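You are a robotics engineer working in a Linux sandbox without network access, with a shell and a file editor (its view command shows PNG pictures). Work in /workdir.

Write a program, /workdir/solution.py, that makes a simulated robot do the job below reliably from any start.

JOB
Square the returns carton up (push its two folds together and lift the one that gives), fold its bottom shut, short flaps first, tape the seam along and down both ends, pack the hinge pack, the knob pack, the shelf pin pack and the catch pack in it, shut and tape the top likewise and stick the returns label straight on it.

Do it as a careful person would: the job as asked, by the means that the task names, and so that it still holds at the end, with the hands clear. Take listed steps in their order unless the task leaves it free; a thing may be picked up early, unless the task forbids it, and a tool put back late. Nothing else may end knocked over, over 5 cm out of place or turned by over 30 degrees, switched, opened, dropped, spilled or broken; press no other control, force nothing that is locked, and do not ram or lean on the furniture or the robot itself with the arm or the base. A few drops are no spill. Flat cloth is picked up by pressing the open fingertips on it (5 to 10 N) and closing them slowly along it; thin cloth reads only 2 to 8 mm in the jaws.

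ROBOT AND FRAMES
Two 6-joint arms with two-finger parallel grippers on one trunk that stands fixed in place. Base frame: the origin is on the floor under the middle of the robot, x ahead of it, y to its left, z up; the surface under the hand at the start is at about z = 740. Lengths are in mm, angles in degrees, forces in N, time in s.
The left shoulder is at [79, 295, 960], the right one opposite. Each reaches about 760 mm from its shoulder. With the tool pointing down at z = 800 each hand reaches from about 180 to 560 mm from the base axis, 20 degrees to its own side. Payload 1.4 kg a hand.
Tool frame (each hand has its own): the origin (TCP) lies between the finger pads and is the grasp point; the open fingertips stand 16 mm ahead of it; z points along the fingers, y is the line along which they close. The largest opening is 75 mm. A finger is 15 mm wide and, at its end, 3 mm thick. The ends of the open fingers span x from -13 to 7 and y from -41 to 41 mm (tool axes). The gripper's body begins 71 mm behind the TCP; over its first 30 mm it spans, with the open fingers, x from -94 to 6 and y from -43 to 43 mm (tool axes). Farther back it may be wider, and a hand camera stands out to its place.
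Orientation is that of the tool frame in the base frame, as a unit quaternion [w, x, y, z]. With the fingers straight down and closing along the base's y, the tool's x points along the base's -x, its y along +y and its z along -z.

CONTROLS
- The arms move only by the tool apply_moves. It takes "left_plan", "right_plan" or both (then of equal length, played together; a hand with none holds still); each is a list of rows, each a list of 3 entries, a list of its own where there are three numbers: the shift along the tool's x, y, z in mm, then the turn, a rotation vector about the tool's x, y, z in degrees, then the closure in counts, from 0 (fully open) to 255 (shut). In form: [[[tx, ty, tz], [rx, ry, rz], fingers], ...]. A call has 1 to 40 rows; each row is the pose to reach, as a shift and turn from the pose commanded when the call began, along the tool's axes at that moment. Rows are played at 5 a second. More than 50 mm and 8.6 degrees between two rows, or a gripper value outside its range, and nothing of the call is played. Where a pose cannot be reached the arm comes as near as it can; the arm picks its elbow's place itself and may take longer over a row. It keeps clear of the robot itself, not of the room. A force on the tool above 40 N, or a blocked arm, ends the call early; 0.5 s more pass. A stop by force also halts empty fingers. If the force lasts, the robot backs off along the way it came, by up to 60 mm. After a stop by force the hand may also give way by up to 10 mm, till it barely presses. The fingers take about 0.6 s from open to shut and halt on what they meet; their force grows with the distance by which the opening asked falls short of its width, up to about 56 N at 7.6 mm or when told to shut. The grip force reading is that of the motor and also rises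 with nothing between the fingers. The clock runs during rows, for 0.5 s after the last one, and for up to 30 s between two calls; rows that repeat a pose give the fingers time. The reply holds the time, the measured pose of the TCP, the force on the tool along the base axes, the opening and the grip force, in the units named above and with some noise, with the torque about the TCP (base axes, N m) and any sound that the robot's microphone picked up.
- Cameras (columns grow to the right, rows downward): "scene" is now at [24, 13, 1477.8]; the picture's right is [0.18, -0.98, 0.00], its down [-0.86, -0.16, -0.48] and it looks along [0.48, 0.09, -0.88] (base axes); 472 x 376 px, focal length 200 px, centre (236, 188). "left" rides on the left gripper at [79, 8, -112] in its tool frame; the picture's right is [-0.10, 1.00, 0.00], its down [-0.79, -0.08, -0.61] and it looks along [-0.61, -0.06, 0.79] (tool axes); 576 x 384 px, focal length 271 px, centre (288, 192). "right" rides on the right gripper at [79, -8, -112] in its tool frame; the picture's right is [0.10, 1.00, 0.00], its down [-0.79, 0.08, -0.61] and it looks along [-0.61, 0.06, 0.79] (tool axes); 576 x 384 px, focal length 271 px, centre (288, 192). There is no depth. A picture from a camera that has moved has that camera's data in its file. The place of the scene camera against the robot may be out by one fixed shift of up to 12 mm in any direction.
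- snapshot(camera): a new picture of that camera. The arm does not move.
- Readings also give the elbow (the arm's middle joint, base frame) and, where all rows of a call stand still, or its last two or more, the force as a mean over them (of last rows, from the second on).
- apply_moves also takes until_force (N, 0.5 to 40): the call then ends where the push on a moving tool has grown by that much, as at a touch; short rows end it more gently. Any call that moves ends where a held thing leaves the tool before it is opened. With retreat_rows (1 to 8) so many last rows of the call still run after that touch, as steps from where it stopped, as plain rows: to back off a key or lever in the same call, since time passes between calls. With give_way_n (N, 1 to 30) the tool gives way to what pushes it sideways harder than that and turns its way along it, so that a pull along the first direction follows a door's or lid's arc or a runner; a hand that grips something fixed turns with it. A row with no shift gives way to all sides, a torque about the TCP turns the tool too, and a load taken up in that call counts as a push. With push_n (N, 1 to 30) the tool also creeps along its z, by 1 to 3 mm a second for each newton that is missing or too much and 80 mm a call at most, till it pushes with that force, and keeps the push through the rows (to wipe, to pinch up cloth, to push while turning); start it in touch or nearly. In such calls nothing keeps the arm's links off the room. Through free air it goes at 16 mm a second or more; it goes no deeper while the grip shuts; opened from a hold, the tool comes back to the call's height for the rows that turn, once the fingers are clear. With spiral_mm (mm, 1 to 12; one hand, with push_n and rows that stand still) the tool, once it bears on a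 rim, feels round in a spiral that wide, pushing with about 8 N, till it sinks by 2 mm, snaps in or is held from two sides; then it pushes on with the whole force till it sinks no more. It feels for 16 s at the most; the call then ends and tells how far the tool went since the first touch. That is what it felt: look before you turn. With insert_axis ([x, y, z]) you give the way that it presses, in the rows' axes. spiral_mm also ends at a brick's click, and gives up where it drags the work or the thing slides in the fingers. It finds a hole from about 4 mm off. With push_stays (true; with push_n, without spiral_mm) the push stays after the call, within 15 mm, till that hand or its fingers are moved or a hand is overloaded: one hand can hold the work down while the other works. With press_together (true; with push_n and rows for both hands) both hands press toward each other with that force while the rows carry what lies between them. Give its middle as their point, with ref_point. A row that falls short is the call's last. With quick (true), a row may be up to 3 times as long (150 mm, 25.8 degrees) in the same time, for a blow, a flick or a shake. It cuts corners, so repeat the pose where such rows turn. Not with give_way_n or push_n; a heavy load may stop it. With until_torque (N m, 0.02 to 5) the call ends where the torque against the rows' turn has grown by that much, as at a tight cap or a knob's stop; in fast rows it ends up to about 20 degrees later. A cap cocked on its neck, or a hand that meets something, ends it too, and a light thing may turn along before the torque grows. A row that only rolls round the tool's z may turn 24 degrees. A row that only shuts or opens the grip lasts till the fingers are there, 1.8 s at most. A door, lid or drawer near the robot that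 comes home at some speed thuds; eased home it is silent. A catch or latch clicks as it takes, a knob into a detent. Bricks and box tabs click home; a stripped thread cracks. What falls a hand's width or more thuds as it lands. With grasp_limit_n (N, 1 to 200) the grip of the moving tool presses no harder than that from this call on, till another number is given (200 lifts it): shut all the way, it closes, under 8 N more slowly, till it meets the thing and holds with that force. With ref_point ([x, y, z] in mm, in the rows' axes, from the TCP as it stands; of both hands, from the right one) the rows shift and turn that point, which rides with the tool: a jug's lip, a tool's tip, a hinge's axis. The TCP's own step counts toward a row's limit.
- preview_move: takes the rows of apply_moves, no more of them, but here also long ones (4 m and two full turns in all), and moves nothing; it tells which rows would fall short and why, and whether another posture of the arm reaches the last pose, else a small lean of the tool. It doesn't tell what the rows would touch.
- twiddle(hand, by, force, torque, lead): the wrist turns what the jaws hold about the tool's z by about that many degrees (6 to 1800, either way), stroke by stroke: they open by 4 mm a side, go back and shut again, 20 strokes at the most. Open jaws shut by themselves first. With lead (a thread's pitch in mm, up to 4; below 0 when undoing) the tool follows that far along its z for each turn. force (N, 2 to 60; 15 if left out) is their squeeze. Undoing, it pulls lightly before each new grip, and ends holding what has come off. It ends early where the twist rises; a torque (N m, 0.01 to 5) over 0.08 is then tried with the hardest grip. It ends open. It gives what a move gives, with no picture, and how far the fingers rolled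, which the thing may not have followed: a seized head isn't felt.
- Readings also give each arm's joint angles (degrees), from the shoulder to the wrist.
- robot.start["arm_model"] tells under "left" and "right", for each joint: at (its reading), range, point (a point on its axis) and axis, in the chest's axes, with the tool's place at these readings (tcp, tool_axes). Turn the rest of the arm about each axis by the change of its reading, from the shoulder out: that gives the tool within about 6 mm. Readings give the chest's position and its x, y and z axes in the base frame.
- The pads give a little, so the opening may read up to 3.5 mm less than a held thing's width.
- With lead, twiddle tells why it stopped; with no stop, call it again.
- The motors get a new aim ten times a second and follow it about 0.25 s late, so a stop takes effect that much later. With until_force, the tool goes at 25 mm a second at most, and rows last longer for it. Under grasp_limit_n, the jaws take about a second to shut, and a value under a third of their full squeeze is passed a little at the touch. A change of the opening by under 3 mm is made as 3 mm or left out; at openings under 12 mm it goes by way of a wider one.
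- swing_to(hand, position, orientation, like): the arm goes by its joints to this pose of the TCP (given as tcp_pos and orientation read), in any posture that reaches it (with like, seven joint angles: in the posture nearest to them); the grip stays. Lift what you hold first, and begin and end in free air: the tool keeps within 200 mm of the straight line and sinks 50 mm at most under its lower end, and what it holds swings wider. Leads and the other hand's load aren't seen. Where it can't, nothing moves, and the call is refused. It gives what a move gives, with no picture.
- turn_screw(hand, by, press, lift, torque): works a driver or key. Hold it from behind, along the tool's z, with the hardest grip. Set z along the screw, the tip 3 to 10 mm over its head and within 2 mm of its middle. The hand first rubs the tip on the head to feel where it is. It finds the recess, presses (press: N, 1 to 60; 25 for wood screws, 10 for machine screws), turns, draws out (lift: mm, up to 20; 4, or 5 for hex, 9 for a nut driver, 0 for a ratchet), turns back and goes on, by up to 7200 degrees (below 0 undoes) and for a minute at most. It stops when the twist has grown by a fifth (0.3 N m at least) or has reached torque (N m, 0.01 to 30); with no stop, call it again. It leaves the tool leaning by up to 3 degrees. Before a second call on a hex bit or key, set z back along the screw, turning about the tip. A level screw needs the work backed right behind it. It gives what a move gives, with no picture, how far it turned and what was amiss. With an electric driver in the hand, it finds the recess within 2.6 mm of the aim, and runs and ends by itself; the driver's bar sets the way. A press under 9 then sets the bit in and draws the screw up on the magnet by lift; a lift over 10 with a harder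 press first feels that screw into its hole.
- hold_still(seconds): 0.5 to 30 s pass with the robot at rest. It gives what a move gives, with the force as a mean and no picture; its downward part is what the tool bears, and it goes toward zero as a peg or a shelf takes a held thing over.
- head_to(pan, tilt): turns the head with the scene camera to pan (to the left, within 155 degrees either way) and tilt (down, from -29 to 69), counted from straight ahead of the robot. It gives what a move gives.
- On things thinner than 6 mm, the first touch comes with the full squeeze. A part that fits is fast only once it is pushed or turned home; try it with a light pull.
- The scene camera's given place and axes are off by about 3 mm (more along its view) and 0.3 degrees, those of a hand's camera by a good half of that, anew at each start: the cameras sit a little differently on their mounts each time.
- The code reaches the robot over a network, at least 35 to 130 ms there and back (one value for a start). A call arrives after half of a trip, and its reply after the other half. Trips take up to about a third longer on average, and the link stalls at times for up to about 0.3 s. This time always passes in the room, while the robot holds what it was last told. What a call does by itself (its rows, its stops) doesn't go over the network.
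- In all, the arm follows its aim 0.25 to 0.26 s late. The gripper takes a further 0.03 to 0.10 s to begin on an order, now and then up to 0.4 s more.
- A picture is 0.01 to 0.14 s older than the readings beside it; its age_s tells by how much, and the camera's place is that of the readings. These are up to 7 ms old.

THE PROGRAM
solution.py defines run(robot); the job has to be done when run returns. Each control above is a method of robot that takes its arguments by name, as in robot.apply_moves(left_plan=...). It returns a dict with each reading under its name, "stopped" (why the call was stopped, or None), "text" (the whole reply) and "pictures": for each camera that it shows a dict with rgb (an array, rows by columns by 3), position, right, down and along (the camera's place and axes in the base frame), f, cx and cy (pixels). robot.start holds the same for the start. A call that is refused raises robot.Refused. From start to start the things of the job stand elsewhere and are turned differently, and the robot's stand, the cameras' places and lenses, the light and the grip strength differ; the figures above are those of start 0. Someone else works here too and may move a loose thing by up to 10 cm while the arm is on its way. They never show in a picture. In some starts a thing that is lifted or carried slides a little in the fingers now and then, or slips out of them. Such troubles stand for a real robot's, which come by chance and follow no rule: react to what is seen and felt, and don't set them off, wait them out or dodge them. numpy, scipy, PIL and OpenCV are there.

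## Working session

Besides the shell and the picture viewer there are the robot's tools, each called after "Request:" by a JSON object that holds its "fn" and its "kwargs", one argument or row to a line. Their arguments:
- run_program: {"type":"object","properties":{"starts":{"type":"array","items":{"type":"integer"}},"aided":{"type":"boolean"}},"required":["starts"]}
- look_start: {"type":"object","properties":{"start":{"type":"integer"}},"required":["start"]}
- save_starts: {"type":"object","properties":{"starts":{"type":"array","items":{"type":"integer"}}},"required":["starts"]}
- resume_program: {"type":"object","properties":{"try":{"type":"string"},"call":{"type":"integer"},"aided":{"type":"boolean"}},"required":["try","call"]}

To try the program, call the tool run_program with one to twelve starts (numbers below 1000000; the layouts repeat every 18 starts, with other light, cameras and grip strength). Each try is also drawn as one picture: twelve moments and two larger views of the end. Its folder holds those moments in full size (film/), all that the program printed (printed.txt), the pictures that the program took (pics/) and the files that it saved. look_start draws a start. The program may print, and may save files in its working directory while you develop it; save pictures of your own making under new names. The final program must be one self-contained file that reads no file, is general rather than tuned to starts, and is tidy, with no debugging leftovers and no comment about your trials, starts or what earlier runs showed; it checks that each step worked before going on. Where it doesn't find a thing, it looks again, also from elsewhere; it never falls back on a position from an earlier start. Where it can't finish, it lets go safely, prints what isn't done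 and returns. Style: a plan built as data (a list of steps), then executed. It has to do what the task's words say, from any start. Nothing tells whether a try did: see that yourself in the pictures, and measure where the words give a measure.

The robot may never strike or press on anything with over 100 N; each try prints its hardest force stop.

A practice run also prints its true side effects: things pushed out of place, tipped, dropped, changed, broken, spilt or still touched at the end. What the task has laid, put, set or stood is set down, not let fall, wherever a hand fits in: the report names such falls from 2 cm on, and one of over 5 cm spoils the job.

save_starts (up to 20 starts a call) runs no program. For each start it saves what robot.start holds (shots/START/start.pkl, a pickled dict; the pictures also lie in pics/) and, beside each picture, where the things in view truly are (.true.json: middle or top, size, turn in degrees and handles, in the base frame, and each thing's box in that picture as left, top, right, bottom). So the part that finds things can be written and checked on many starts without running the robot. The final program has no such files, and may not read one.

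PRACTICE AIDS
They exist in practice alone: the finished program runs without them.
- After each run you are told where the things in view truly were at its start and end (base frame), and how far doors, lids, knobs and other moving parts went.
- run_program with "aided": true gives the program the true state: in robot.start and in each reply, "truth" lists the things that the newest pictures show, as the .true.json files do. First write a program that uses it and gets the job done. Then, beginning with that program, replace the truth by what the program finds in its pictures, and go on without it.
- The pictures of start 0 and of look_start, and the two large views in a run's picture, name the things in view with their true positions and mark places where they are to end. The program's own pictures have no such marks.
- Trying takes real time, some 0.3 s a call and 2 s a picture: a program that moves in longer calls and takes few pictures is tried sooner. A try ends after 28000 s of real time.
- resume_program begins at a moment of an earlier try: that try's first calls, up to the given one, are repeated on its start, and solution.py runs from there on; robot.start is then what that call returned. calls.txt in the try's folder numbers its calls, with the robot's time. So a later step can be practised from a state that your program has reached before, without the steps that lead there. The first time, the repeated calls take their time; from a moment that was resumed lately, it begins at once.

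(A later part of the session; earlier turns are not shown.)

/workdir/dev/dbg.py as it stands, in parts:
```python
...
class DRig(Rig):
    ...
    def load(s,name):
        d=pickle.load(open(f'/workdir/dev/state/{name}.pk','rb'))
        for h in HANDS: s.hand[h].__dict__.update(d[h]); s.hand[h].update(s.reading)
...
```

```bash
cd /workdir; mkdir -p sv; for d in runs/08[23]*; do n=${d##*start}; ln -sfn /workdir/$d sv/$n; done; python3 - <<'E'
import pickle,cv2,numpy as np
for n in range(18):
    T=pickle.load(open(f'sv/{n}/truth.pk','rb'))
    f=lambda k:('%4.0f %4.0f %4.0f'%(T[k]['centre'][0],T[k]['centre'][1],T[k]['yaw'])) if k in T else '      -       '
    print('%2d'%n,'|'.join(f(k) for k in ['returns carton','label feeder','red tape gun','carton leaflet']))
print(T['carton leaflet'],T['red tape gun'])
ims=[cv2.resize(cv2.imread(f'sv/0/{h}{k}.png'),None,fx=.66,fy=.66,interpolation=cv2.INTER_AREA) for h in('left','right') for k in range(7)]
s=cv2.imread('sv/0/scene.png'); ims+=[cv2.resize(s,ims[0].shape[1::-1]),ims[0]*0]
cv2.imwrite('v/a.png',np.vstack([np.hstack(ims[i:i+4]) for i in range(0,16,4)]))
E
```

```text
 0  394  -98  -74| 486  149  -90| 438 -511   21| 742  -80  -87
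 1  297 -224  -53| 490   63  -94| 390 -545   10| 685 -330  -95
 2  317 -121  -78| 570  112 -101| 391 -492   16| 679 -297  -91
 3  341 -226  -96| 547  126 -126| 452 -596    1| 633 -207  -91
 4  526 -109  -93| 606  191  -66| 530 -493   -1| 814 -157  -85
 5  393  -97  -90| 583  142  -94| 398 -488  -16| 745 -219  -85
 6  480 -120  -90| 636  120  -90| 499 -516   10|      -       
 7  357 -193  -95| 551   70 -116| 429 -568   19| 771 -195  -88
 8  499  -26 -104| 638  177  -81| 482 -421   19| 803 -150  -89
 9  368 -105  -84| 536  120  -90| 399 -516   10| 729 -230  -90
10  330  -20  -90| 486  220  -90| 349 -416   10| 679 -130  -90
11  361  -55  -93| 574  189  -72| 437 -399   -9| 747 -166  -82
12  418  -41  -81| 556  253 -113| 399 -406   31| 687 -149  -89
13  327  -31   -2| 555  182  -79| 415 -375   -6|      -       
14  373  -15  -86| 591  159  -82| 462 -462    4| 704 -155  -95
15  496 -129 -101| 649   94  -93| 435 -534    8| 778 -299  -84
16  315 -151  -85| 505   79  -97| 437 -568  -11| 725 -199  -96
17  382 -141  -71| 514   96  -88| 441 -555   -2| 697 -237  -93
{'name': 'carton leaflet', 'centre': [697.0, -237.0, 873.0], 'size': [420.0, 193.0, 265.0], 'yaw': -93.0, 'tilt': 0, 'foot_top_z': [740.0, 1005.0]} {'name': 'red tape gun', 'centre': [441.0, -555.0, 769.0], 'size': [307.0, 125.0, 58.0], 'yaw': -2.0, 'tilt': 0, 'foot_top_z': [740.0, 798.0], 'handles': [[347.0, -569.0, 769.0]]}
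```

View /workdir/v/a.png

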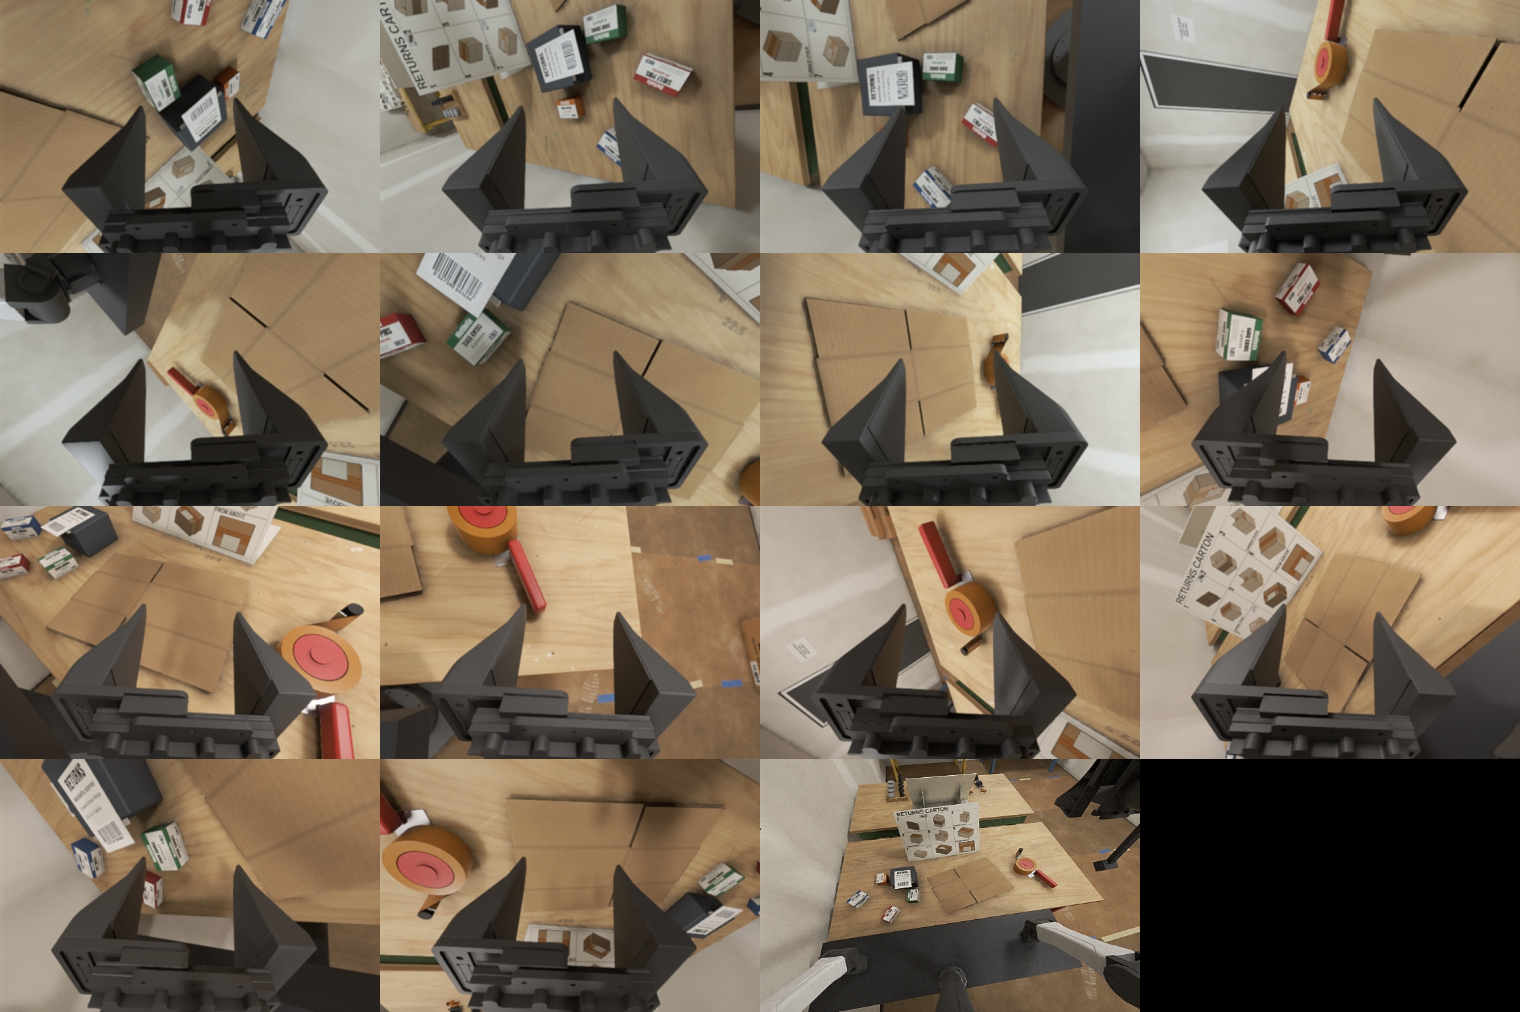

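```bash
cd /workdir; ls; wc -l src/* dev/*.py; cat src/a_geo.py src/b_arm.py src/c_rig.py
```

```text
dev
dr
lg
pics
runs
shots
solution.py
src
start0
sv
v
      0 src/__pycache__
    164 src/a_geo.py
    104 src/b_arm.py
    137 src/c_rig.py
     81 src/d_things.py
    166 src/e_plan.py
    514 src/h_steps.py
     82 dev/ba.py
     58 dev/ba1.py
     40 dev/ba2.py
     48 dev/base0.py
    304 dev/core.py
     68 dev/dbg.py
     50 dev/design.py
    139 dev/dg.py
     17 dev/dry.py
     17 dev/f.py
     37 dev/fitarm.py
     29 dev/fitfk.py
     33 dev/fitk.py
     15 dev/gunm.py
     26 dev/lay.py
     81 dev/lib1.py
     14 dev/m.py
     12 dev/orth18.py
     32 dev/outl.py
     29 dev/packs.py
     19 dev/park.py
     78 dev/shape.py
     23 dev/srch1.py
     20 dev/srch2.py
     33 dev/srch3.py
     16 dev/srch4.py
     15 dev/srch5.py
     29 dev/srch6.py
     73 dev/st.py
     10 dev/tips.py
      6 dev/tmp1.py
      6 dev/two.py
     11 dev/why.py
      8 dev/z.py
   2644 total
import copy
import itertools
import math
import re

import cv2
import numpy as np
from scipy import ndimage, optimize, spatial
from scipy.spatial.transform import Rotation

X, Y, Z = np.eye(3)
HANDS = ("left", "right")


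class Failure(Exception):
    """A step cannot be completed."""


# ---------------------------------------------------------------- geometry

def vec(*a):
    return np.array(a, float)


def norm(v):
    return np.linalg.norm(v, axis=-1)


def unit(v):
    v = np.asarray(v, float)
    return v / norm(v)[..., None]


def sind(a):
    return np.sin(np.radians(a))


def cosd(a):
    return np.cos(np.radians(a))


def atan2d(y, x):
    return np.degrees(np.arctan2(y, x))


def wrap(a, period=360.0):
    return (a + period / 2) % period - period / 2


def heading(v):
    return atan2d(v[..., 1], v[..., 0])


def line(a, b, count):
    return np.linspace(np.array(a, float), np.array(b, float), count)


def grid(*ranges):
    """All combinations of the values, as one array for each range."""
    return np.array(list(itertools.product(*ranges)), float).T


def rot(axis, deg):
    x, y, z = unit(axis)
    k = np.array([[0, -z, y], [z, 0, -x], [-y, x, 0]])
    a = np.radians(np.asarray(deg, float))[..., None, None]
    return np.eye(3) + np.sin(a) * k + (1 - np.cos(a)) * (k @ k)


def spin(R, v):
    return (R @ np.asarray(v, float)[..., None])[..., 0]


def rotvec(R):
    return np.degrees(Rotation.from_matrix(R).as_rotvec())


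def from_rotvec(v):
    return Rotation.from_rotvec(np.radians(v)).as_matrix()


def axes(z, y):
    """The frame with this z axis whose y axis is nearest to y."""
    z = unit(z)
    x = unit(np.cross(y, z))
    return np.stack(np.broadcast_arrays(x, np.cross(z, x), z), axis=-1)


class Pose:
    """A rigid placement, or an array of them."""

    def __init__(self, p=(0, 0, 0), R=np.eye(3)):
        self.p, self.R = np.array(p, float), np.array(R, float)

    def __matmul__(self, other):
        if isinstance(other, Pose):
            return Pose(self @ other.p, self.R @ other.R)
        if self.R.ndim == 2:
            return np.asarray(other, float) @ self.R.T + self.p
        return spin(self.R, other) + self.p

    def __add__(self, shift):
        return Pose(self.p + shift, self.R)

    def __sub__(self, shift):
        return Pose(self.p - shift, self.R)

    def __getitem__(self, index):
        shape = np.broadcast_shapes(self.p.shape[:-1], self.R.shape[:-2])
        return Pose(np.broadcast_to(self.p, shape + (3,))[index], np.broadcast_to(self.R, shape + (3, 3))[index])

    @property
    def yaw(self):
        return heading(self.R[..., 0])

    def inv(self):
        back = np.swapaxes(self.R, -1, -2)
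        return Pose(-spin(back, self.p), back)

    def turned(self, axis, deg, about):
        R = rot(axis, deg)
        return Pose(about + spin(R, self.p - about), R @ self.R)

    def toward(self, other, part, point=(0, 0, 0)):
        """Part of the way to the other pose; the given point of the frame goes straight."""
        R = self.R @ from_rotvec(rotvec(self.R.T @ other.R) * part)
        return placed(point, (self @ point) * (1 - part) + (other @ point) * part, R)

    def distance(self, other):
        return norm(self.p - other.p), norm(rotvec(self.R.T @ other.R))


def placed(point, where, R):
    """The pose with orientation R that has its own point at where."""
    return Pose(np.asarray(where, float) - spin(R, point), R)


def level(x, y, z, yaw):
    return Pose(np.stack(np.broadcast_arrays(x, y, z), axis=-1), rot(Z, yaw))


def carried(pose, balls):
    """Balls (x, y, z, radius) that are given in the frame of the pose, or of each of many."""
    points = balls[:, :3] @ np.swapaxes(pose.R, -1, -2) + pose.p[..., None, :]
    return np.concatenate([points, np.broadcast_to(balls[:, 3:], points.shape[:-1] + (1,))], axis=-1)


class Block:
    """An oriented box."""

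    def __init__(self, pose, size):
        self.pose, self.half = pose, np.array(size, float) / 2

    def gaps(self, balls):
        d = np.abs(self.pose.inv() @ balls[..., :3]) - self.half
        return norm(np.maximum(d, 0)) + np.minimum(d.max(axis=-1), 0) - balls[..., 3]

    def balls(self, spacing=25.0):
        """Points that fill the box, in the frame that its pose is given in."""
        points = grid(*[np.linspace(-h, h, 1 + math.ceil(2 * h / spacing)) for h in self.half]).T
        return np.column_stack([self.pose @ points, np.zeros(len(points))])


DOWN = axes(-Z, Y)
from a_geo import *


# ---------------------------------------------------------------- the arms

TIP = vec(-1, 0, 16)
NOSE = vec(7, 0, 16)


def finger_outline():
    """Points on the edges of one finger, whose pad lies in the plane y = 0."""
    levels = [(16, -8, 7, 3), (0, -25, 8, 7), (-20, -45, 9, 14), (-35, -66, 10, 22), (-48, -95, 10, 30),
              (-66, -95, 10, 30)]
    points = []
    for a, b in zip(levels, levels[1:]):
        for z, back, front, thick in line(a, b, 3)[:2]:
            for x in np.linspace(back, front, 2 + int((front - back) / 30)):
                points += [(x, 0, z, 0), (x, thick, z, 0)]
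    return np.array(points)


FINGER = finger_outline()
GRIPPER = np.array([(x, y, -78, 8) for x in np.linspace(-86, -2, 5) for y in np.linspace(-37, 37, 4)]
                   + [(-44, 0, z, 30) for z in (-105, -125, -145, -166)] + [(-82, 0, -98, 14)]
                   + [(x, 0, -123, 5) for x in (0, 15, 30, 45, 60)], float)


class Arm:
    """Closed-form kinematics of one arm. Joint angles are in degrees; arrays of postures are allowed."""
    LOW = vec(-148, -88, 2, -88, 2, -118)
    HIGH = vec(173, 118, 175, 88, 178, 118)
    HUB, UPPER, FORE, CRANK, WRIST = 19.9, 264.1, 252.3, 13.82, 74.0
    TOOL = vec(43.95, 0, 166.3)
    STIFFNESS = vec(200, 350, 280, 20, 15, 12) * 1000 * math.pi / 180

    def __init__(self, hand):
        self.side = 1 if hand == "right" else -1
        self.base = vec(60, -300 * self.side, 959.6)

    def joints(self, q):
        """Shoulder, elbow, wrist pitch joint and wrist centre."""
        out = rot(Z, self.side * q[..., 0])[..., 0]
        pitch = np.cumsum(q[..., 1:4], axis=-1) - (0, self.CRANK, 0)
        points = [self.base + out * self.HUB]
        for k, length in enumerate((self.UPPER, self.FORE, self.WRIST)):
            points.append(points[-1] + length * (out * sind(pitch[..., k, None]) + Z * cosd(pitch[..., k, None])))
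        return points

    def forward(self, q):
        s = self.side
        R = (rot(Z, s * q[..., 0]) @ rot(Y, q[..., 1:4].sum(-1) - 180) @ rot(X, s * (90 - q[..., 4]))
             @ DOWN @ rot(Z, s * q[..., 5]))
        return Pose(self.joints(q)[3] + R @ self.TOOL, R)

    def inverse(self, pose):
        """Joint angles for the pose, and the degrees left to the nearest joint stop."""
        s = self.side
        w = pose.p - pose.R @ self.TOOL - self.base
        swing = heading(w)
        R = rot(Z, -swing) @ pose.R
        yaw = np.degrees(np.arcsin(np.clip(R[..., 1, 2], -1, 1)))
        pitch = atan2d(R[..., 0, 2], R[..., 2, 2]) % 360
        r = norm(w[..., :2]) - self.HUB - self.WRIST * sind(pitch)
        z = w[..., 2] - self.WRIST * cosd(pitch)
        c = (r * r + z * z - self.UPPER ** 2 - self.FORE ** 2) / (2 * self.UPPER * self.FORE)
        bend = np.degrees(np.arccos(np.clip(c, -1, 1)))
        upper = atan2d(r, z) - atan2d(self.FORE * sind(bend), self.UPPER + self.FORE * cosd(bend))
        elbow = bend + self.CRANK
        q = np.stack([s * swing, upper, elbow, pitch - upper - elbow, 90 - s * yaw,
                      s * atan2d(R[..., 1, 0], R[..., 1, 1])], axis=-1)
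        return q, self.room(q) - 200 * np.maximum(0, c - 1)

    def room(self, q):
        return np.minimum(np.minimum(q - self.LOW, self.HIGH - q).min(axis=-1), q[..., 2] - self.CRANK - 15)

    def jacobian(self, q, point):
        """Shift of the point (rows 0 to 2) and turn (rows 3 to 5) for a radian of each joint."""
        s = self.side
        shoulder, elbow, wrist, centre = self.joints(q)
        swing = rot(Z, s * q[0])
        pitch = swing @ Y
        yaw = -s * swing @ rot(Y, q[1] + q[2] + q[3] - 180) @ X
        turns = np.array([s * Z, pitch, pitch, pitch, yaw, s * self.forward(q).R[:, 2]])
        pivots = np.array([self.base, shoulder, elbow, wrist, centre, centre])
        return np.vstack([np.cross(turns, point - pivots).T, turns.T])

    def lead(self, q, point, force):
        """The joint angles by which the aim must lead for the point to exert this force."""
        return self.jacobian(q, point)[:3].T @ force / self.STIFFNESS

    def tool_outline(self, gap):
        finger = FINGER + (0, gap / 2, 0, 0)
        return np.vstack([finger, finger * (1, -1, 1, 1), GRIPPER, [(82, -8 * self.side, -120, 17)]])

    def outline(self, q, tool):
        """Balls that cover the arm's links, after those that ride with the tool."""
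        shoulder, elbow, wrist, centre = self.joints(q)
        back = np.cross(rot(Z, self.side * q[..., 0])[..., 1], centre - wrist) / -self.WRIST
        points = np.concatenate([line(shoulder, elbow, 6)[2:], line(elbow, wrist, 8)[1:],
                                 line(wrist + 30 * back, centre + 65 * back, 3), [centre + 35 * back]])
        points = np.moveaxis(points, 0, -2)
        radii = np.broadcast_to(np.r_[[45] * 4, np.linspace(72, 45, 7), [34] * 3, 30], points.shape[:-1])
        links = np.concatenate([points, radii[..., None]], axis=-1)
        return np.concatenate([carried(self.forward(q), tool), links], axis=-2)
from b_arm import *


# ---------------------------------------------------------------- moving the hands

class Way:
    """A waypoint: tool pose, finger gap, and a force to exert at a point of the tool."""

    def __init__(self, pose=None, gap=None, push=(0, 0, 0), at=(0, 0, 0)):
        self.pose, self.gap = pose, gap
        self.push, self.at = np.array(push, float), np.array(at, float)


class Hand:
    """One arm's readings and command, its joint offsets, and what it holds."""

    def __init__(self, name, reading):
        self.name = name
        self.arm = Arm(name)
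        self.offset = np.zeros(6)
        self.held = np.zeros((0, 4))
        self.weight, self.weight_at = 0.0, np.zeros(3)
        self.update(reading)
        self.sent = self.arm.forward(self.q)
        self.aim = Way(self.pose(), 0.0 if self.squeeze > 3 else self.gap)

    def update(self, reading):
        self.q = np.delete(np.array(reading[self.name + "_joint angles"], float), 2)
        self.gap = reading[self.name + "_finger_gap"]
        self.squeeze = reading[self.name + "_finger_force"]
        self.force = np.array(reading[self.name + "_contact_force"], float)

    def pose(self):
        return self.arm.forward(self.q + self.offset)

    def tool(self, gap=None, touching=False):
        """Balls round the tool and its load. For work by touch, the fingertips may come closer."""
        balls = self.arm.tool_outline(self.gap if gap is None else gap)
        if touching:
            balls[:, 3] -= np.maximum(0, 16 - 0.3 * (TIP[2] - balls[:, 2]))
        return np.vstack([balls, self.held])

    def outline(self, pose=None, gap=None):
        q = self.q + self.offset if pose is None else self.arm.inverse(pose)[0]
        return self.arm.outline(q, self.tool(gap))

    def command(self, way):
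        """The pose that the motors have to aim at for the waypoint, with the push and the load's sag."""
        q = self.arm.inverse(way.pose)[0]
        lead = self.arm.lead(q, way.pose @ way.at, way.push)
        lead += self.arm.lead(q, way.pose @ self.weight_at, Z * self.weight)
        return self.arm.forward(np.clip(q - self.offset + lead, Arm.LOW + 0.5, Arm.HIGH - 0.5))


class Rig:
    """Moves the hands through true poses, allowing for joint offsets and soft joints."""

    def __init__(self, robot):
        self.robot = robot
        self.reading = robot.start
        self.left, self.right = self.hands = [Hand(name, robot.start) for name in HANDS]

    def take(self, reading):
        self.reading = reading
        for hand in self.hands:
            hand.update(reading)
        return reading

    def other(self, hand):
        return self.right if hand is self.left else self.left

    def go(self, hand, *ways, **options):
        return self.move({hand: ways}, **options)

    def move(self, paths, step=30.0, turn=7.0, rest=0, **options):
        """Plays one list of waypoints for each hand given, all equally long. False if it was stopped."""
        last = {hand: hand.aim for hand in paths}
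        rows = {hand: [] for hand in paths}
        for stage in zip(*paths.values()):
            goal, count = {}, 1
            for hand, way in zip(paths, stage):
                a, way = last[hand], way if isinstance(way, Way) else Way(way)
                at = way.at if way.at.any() or not a.push.any() else a.at
                goal[hand] = b = Way(a.pose if way.pose is None else way.pose,
                                     a.gap if way.gap is None else way.gap, way.push, at)
                shift, angle = a.pose.distance(b.pose)
                shift = max(shift, norm(a.pose @ at - b.pose @ at)) + 2.5 * norm(b.push - a.push)
                count = max(count, math.ceil(shift / step - 1e-6), math.ceil(angle / turn - 1e-6))
            for hand in paths:
                a, b = last[hand], goal[hand]
                rows[hand] += [Way(a.pose.toward(b.pose, part, b.at), b.gap, a.push + (b.push - a.push) * part, b.at)
                               for part in np.arange(1, count + 1) / count]
            last = goal
        return self.play({hand: ways + ways[-1:] * rest for hand, ways in rows.items()}, options)

    def play(self, rows, options):
        queue, before = [], {hand: hand.sent for hand in rows}
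        for ways in zip(*rows.values()):
            poses = {hand: hand.command(way) for hand, way in zip(rows, ways)}
            sizes = [before[hand].distance(poses[hand]) for hand in rows]
            count = max(1, max(math.ceil(max(shift / 48, angle / 8.3)) for shift, angle in sizes))
            queue += [{hand: (before[hand].toward(poses[hand], k / count), way) for hand, way in zip(rows, ways)}
                      for k in range(1, count + 1)]
            before = poses
        while queue:
            count = 1
            while count < min(40, len(queue)) and all(
                    hand.sent.distance(queue[count][hand][0])[1] < 160 for hand in rows):
                count += 1
            part, queue = queue[:count], queue[count:]
            plans = {}
            for hand in rows:
                steps = [(hand.sent.inv() @ row[hand][0], row[hand][1].gap) for row in part]
                plans[hand.name + "_plan"] = [[pose.p.tolist(), rotvec(pose.R).tolist(), 255 * max(0, 1 - gap / 75)]
                                              for pose, gap in steps]
            self.take(self.robot.apply_moves(**plans, **options))
            if self.reading["stopped"] or "out of reach" in self.reading["text"]:
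                self.halted(part)
                return False
            for hand in rows:
                hand.sent, hand.aim = part[-1][hand]
        return True

    def halted(self, rows):
        """After a stop the command is the measured pose, or lies on the path as far as the tool got."""
        text = self.reading["stopped"] or self.reading["text"]
        found = re.search(r"row (\d+)", text)
        rows = rows[:int(found.group(1))] if found else rows
        for hand in rows[0]:
            now = hand.arm.forward(hand.q)
            path = [(hand.sent, hand.aim)] + [row[hand] for row in rows]
            tries = [(a[0].toward(b[0], part), a[1], b[1], part)
                     for a, b in list(zip(path, path[1:]))[-6:] for part in np.linspace(0, 1, 11)]
            sent, a, b, part = min(tries, key=lambda t: np.dot(t[0].distance(now), (1, 2)))
            hand.sent, hand.aim = sent, Way(a.pose.toward(b.pose, part), b.gap, b.push, b.at)
            if "now the measured" in text:
                hand.sent, hand.aim = now, Way(hand.pose(), b.gap)wc: src/__pycache__: Is a directory
```

```bash
cd /workdir; cat src/d_things.py src/e_plan.py
```

```text
from c_rig import *


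# ---------------------------------------------------------------- the things of the job

TABLE = 740.0
FIXTURES = [Block(Pose((600, 0, TABLE - 50)), (1000, 2400, 100)),
            Block(Pose((30, 0, 885)), (250, 810, 30)),
            Block(Pose((15, 5, 1200)), (100, 100, 640))]


class Thing:
    """A rigid thing: its pose, and boxes (middle, size) in its own frame."""

    def __init__(self, pose, boxes):
        self.pose, self.boxes = pose, boxes

    def blocks(self, pose=None):
        return [Block((pose or self.pose) @ Pose(middle), size) for middle, size in self.boxes]

    def balls(self, pose):
        return np.vstack([block.balls() for block in self.blocks(pose)])


class Pack(Thing):
    def __init__(self, pose, size):
        super().__init__(pose, [((0, 0, 0), size)])
        self.size = vec(*size)


class Gun(Thing):
    """x runs from the handle to the roller, and z is up while the gun lies on its side plate."""
    ROLLER, ROLLER_RADIUS = vec(141, -50.5, 0), 12.0
    HEIGHT, WEIGHT, BALANCE = 29.0, 5.0, vec(10, -5, 0)

    def __init__(self, pose):
        super().__init__(pose, [((-90, -18.5, 0), (129, 22, 34)), ((36, 9, 0), (109, 72, 58)),
                                ((36, 9, 0), (72, 109, 58)), ((108, -22, 0), (36, 50, 58)),
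                                ((141, -45, 0), (24, 35, 58))])


class Carton:
    """x runs along the seam, z toward the upper end; the origin is midway between the walls.

    lean is the angle by which it is out of square, with the wall at +y shifted toward +x."""
    LENGTH, WIDTH, HEIGHT, FLAP = 228.0, 168.0, 106.0, 81.0
    SHORT, LONG = 0, 1
    SPAN = (150, 216)

    def __init__(self, pose, lean=0.0):
        self.pose, self.lean = pose, lean
        self.flat = False
        self.angles = {key: 0.0 for key in itertools.product((1, -1), (self.SHORT, self.LONG), (1, -1))}

    def at(self, pose):
        twin = copy.deepcopy(self)
        twin.pose = pose
        return twin

    def wall(self, kind, side):
        """A wall's frame: the origin is in its middle, x is the carton's z, z its outward normal."""
        slanted = rot(Z, -self.lean)
        out = side * (slanted @ X, Y)[kind]
        middle = side * (110 * X, slanted @ Y * 80)[kind] + 2 * out
        return self.pose @ Pose(middle, np.column_stack([Z, np.cross(out, Z), out]))

    def flap(self, end, kind, side, angle=None):
        """A flap's frame: the origin is mid-hinge, x runs out along it, z is its outward normal."""
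        angle = self.angles[end, kind, side] if angle is None else angle
        return self.wall(kind, side) @ Pose(X * end * (49, 53)[kind], rot(Z, 90 - 90 * end) @ rot(Y, angle))

    def fold(self, kind, angle, end=1):
        self.angles.update({(end, kind, side): angle for side in (1, -1)})

    def blocks(self, *without):
        if self.flat:
            return [Block(self.pose, (382, 268, 12))]
        walls = [Block(self.wall(kind, side), ((98, 164, 4), (106, 224, 4))[kind])
                 for kind in (self.SHORT, self.LONG) for side in (1, -1)]
        return walls + [Block(self.flap(*key) @ Pose(X * self.FLAP / 2), (self.FLAP, self.SPAN[key[1]], 4))
                        for key in self.angles if key not in without]
from d_things import *


# ---------------------------------------------------------------- planning

FAR = 40.0


def clearance(balls, blocks, others=None):
    """The least gap, up to FAR, between each set of balls and the blocks or other balls."""
    flat = balls.reshape(-1, 4)
    gaps = np.full(len(flat), FAR)
    low, high = flat[:, :3] - flat[:, 3:] - FAR, flat[:, :3] + flat[:, 3:] + FAR

    def near(a, b):
        return np.flatnonzero(((high > a) & (low < b)).all(axis=1))

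    for block in blocks:
        reach = np.abs(block.pose.R) @ block.half
        some = near(block.pose.p - reach, block.pose.p + reach)
        gaps[some] = np.minimum(gaps[some], block.gaps(flat[some]))
    sizes = np.digitize(others[:, 3], (3, 12, 20)) if others is not None else ()
    for part in [others[sizes == size] for size in set(sizes)]:
        some = near((part[:, :3] - part[:, 3:]).min(axis=0), (part[:, :3] + part[:, 3:]).max(axis=0))
        distance, nearest = spatial.cKDTree(part[:, :3]).query(flat[some, :3], distance_upper_bound=FAR + 90)
        gaps[some] = np.minimum(gaps[some], distance - part[nearest % len(part), 3] - flat[some, 3])
    return gaps.reshape(balls.shape[:-1]).min(axis=-1)


def strain(room, gap):
    """The cost of a posture that is short of joint room or of clearance."""
    return np.maximum(0, 18 - room) ** 2 / 8 + np.maximum(0, 16 - gap) ** 2 / 4 + 1e3 * ((room < 3) | (gap < 2))


class Stage:
    """Tool poses that would all do at one moment, with a cost for each and what is in the way then.

    The hand must also have room when it is moved by each of the shifts."""

    def __init__(self, poses, cost, blocks, gap=0.0, others=None, shifts=()):
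        self.poses, self.cost, self.blocks, self.gap, self.others = poses[:], cost, blocks, gap, others
        self.shifts = [np.zeros(3), *shifts]


def choose(hand, stages, keep=250, smooth=1.0):
    """The best pose of each stage, such that the arm moves little between them, and the worst cost."""
    layers = []
    for stage in stages:
        q, room = map(np.array, zip(*[hand.arm.inverse(stage.poses + shift) for shift in stage.shifts]))
        cost = stage.cost + strain(room.min(axis=0), FAR)
        best = np.argsort(cost)[:keep * 3]
        balls = hand.arm.outline(q[:, best], hand.tool(stage.gap, touching=True))
        cost = cost[best] + strain(90, clearance(balls, stage.blocks, stage.others).min(axis=0))
        order = np.argsort(cost)[:keep]
        layers.append((best[order], q[0, best[order]], cost[order]))
    total, back = layers[0][2], []
    for (_, before, _), (_, q, cost) in zip(layers, layers[1:]):
        sums = total + smooth * ((q[:, None] - before) ** 2).sum(-1) / 100
        back.append(sums.argmin(axis=1))
        total = cost + sums.min(axis=1)
    picks = [total.argmin()]
    for links in reversed(back):
        picks.insert(0, links[picks[0]])
    return ([stage.poses[layer[0][k]] for stage, layer, k in zip(stages, layers, picks)],
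            max(layer[2][k] for layer, k in zip(layers, picks)))


def choose_all(hand, stages, keep=300):
    """The one index that suits all the stages best, as for a grip that is kept, and its cost."""
    postures = [[hand.arm.inverse(stage.poses + shift) for shift in stage.shifts] for stage in stages]
    rooms = [np.min([room for _, room in shifted], axis=0) for shifted in postures]
    cost = sum(stage.cost for stage in stages) + strain(np.min(rooms, axis=0), FAR)
    best = np.argsort(cost)[:keep]
    gaps = [clearance(hand.arm.outline(q[best], hand.tool(stage.gap, touching=True)), stage.blocks, stage.others)
            for stage, shifted in zip(stages, postures) for q, _ in shifted]
    cost = cost[best] + strain(90, np.min(gaps, axis=0))
    return best[cost.argmin()], cost.min()


def route(hand, goal, tool, blocks, others):
    """Postures that lead from the hand's aim to the goal posture, clear of everything; None if none is found."""
    arm = hand.arm
    start = arm.inverse(hand.aim.pose)[0]
    ends = arm.outline(np.array([start, goal]), tool)
    slack = clearance(ends, blocks, others)
    if slack[1] < 1 or arm.room(goal) < 1:
        return None

    def length(a, b):
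        return np.abs((a - b) * (1.5, 1.5, 1.2, 1, 1, 0.8)).max(axis=-1) + 0.1 * norm(a - b)

    def free(q, wanted):
        balls = arm.outline(q, tool)
        moved = norm(balls[:, None, :, :3] - ends[..., :3])[..., :len(tool)].mean(axis=-1)
        need = np.minimum(wanted, (slack - 1 + 0.15 * moved).min(axis=1))
        return clearance(balls, blocks, others) >= need

    def joined(a, b, wanted):
        return free(line(a, b, 3 + int(length(a, b) / 4))[1:-1], wanted).all()

    rng = np.random.default_rng(0)
    for wanted, count in ((25, 150), (25, 500), (12, 500), (4, 500)):
        if joined(start, goal, wanted):
            return [goal]
        vias = start + (goal - start) * rng.uniform(0, 1, (count, 1))
        vias += (rng.normal(size=(count, 6)) * (20, 20, 25, 30, 25, 25) - (0, 18, 5, 0, 0, 0)) * rng.uniform(
            0.2, 1.3, (count, 1))
        vias = vias[arm.room(vias) > 8]
        vias = vias[free(vias, wanted + 10)]
        outward, inward = [], []
        for via in vias[np.argsort(length(start, vias) + length(vias, goal))][:count // 6]:
            first, second = joined(start, via, wanted), joined(via, goal, wanted)
            if first and second:
                return [via, goal]
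            outward += [via] * bool(first)
            inward += [via] * bool(second)
        pairs = sorted(itertools.product(outward, inward),
                       key=lambda p: length(start, p[0]) + length(*p) + length(p[1], goal))
        for a, b in pairs[:40]:
            if joined(a, b, wanted):
                return [a, b, goal]
    return None


class Bench(Rig):
    """The robot with what it knows of the things before it."""

    def __init__(self, robot):
        super().__init__(robot)
        self.things = {}

    def blocks(self, *without):
        return FIXTURES + [block for name, thing in self.things.items() if name not in without
                           for block in thing.blocks()]

    def plan(self, hand, stages, what, **options):
        poses, cost = choose(hand, stages, **options)
        if cost >= 1e3:
            raise Failure(f"the {hand.name} hand has no room to {what}")
        return poses

    def plan_grip(self, stages, what, hands=None):
        """The hand and its poses that suit all the stages best."""
        (index, cost), hand = min(((choose_all(hand, stages), hand) for hand in hands or self.hands),
                                  key=lambda option: option[0][1])
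        if cost >= 1e3:
            raise Failure(f"no hand has room to {what}")
        return hand, [stage.poses[index] for stage in stages]

    def travel(self, hand, pose, gap=None, rest=2, without=()):
        """Takes the hand to the pose through free air."""
        gap = hand.aim.gap if gap is None else gap
        tool = hand.tool(gap if gap or not len(hand.held) else hand.gap)
        postures = route(hand, hand.arm.inverse(pose)[0], tool, self.blocks(*without), self.other(hand).outline())
        if postures is None:
            raise Failure(f"no free way for the {hand.name} hand")
        ways, before = [], hand.arm.inverse(hand.aim.pose)[0]
        for q in postures:
            poses = hand.arm.forward(line(before, q, 60))
            steps = [poses[k].distance(poses[k + 1]) for k in range(59)]
            count = math.ceil(max(np.max(steps, axis=0) * 59 / (40, 8)) + 0.01)
            ways += [Way(hand.arm.forward(posture), gap) for posture in line(before, q, count + 1)[1:]]
            ways += ways[-1:] * (rest if q is postures[-1] else 1)
            before = q
        if not self.play({hand: ways}, {}):
            raise Failure(f"the {hand.name} hand was stopped on its way")
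```

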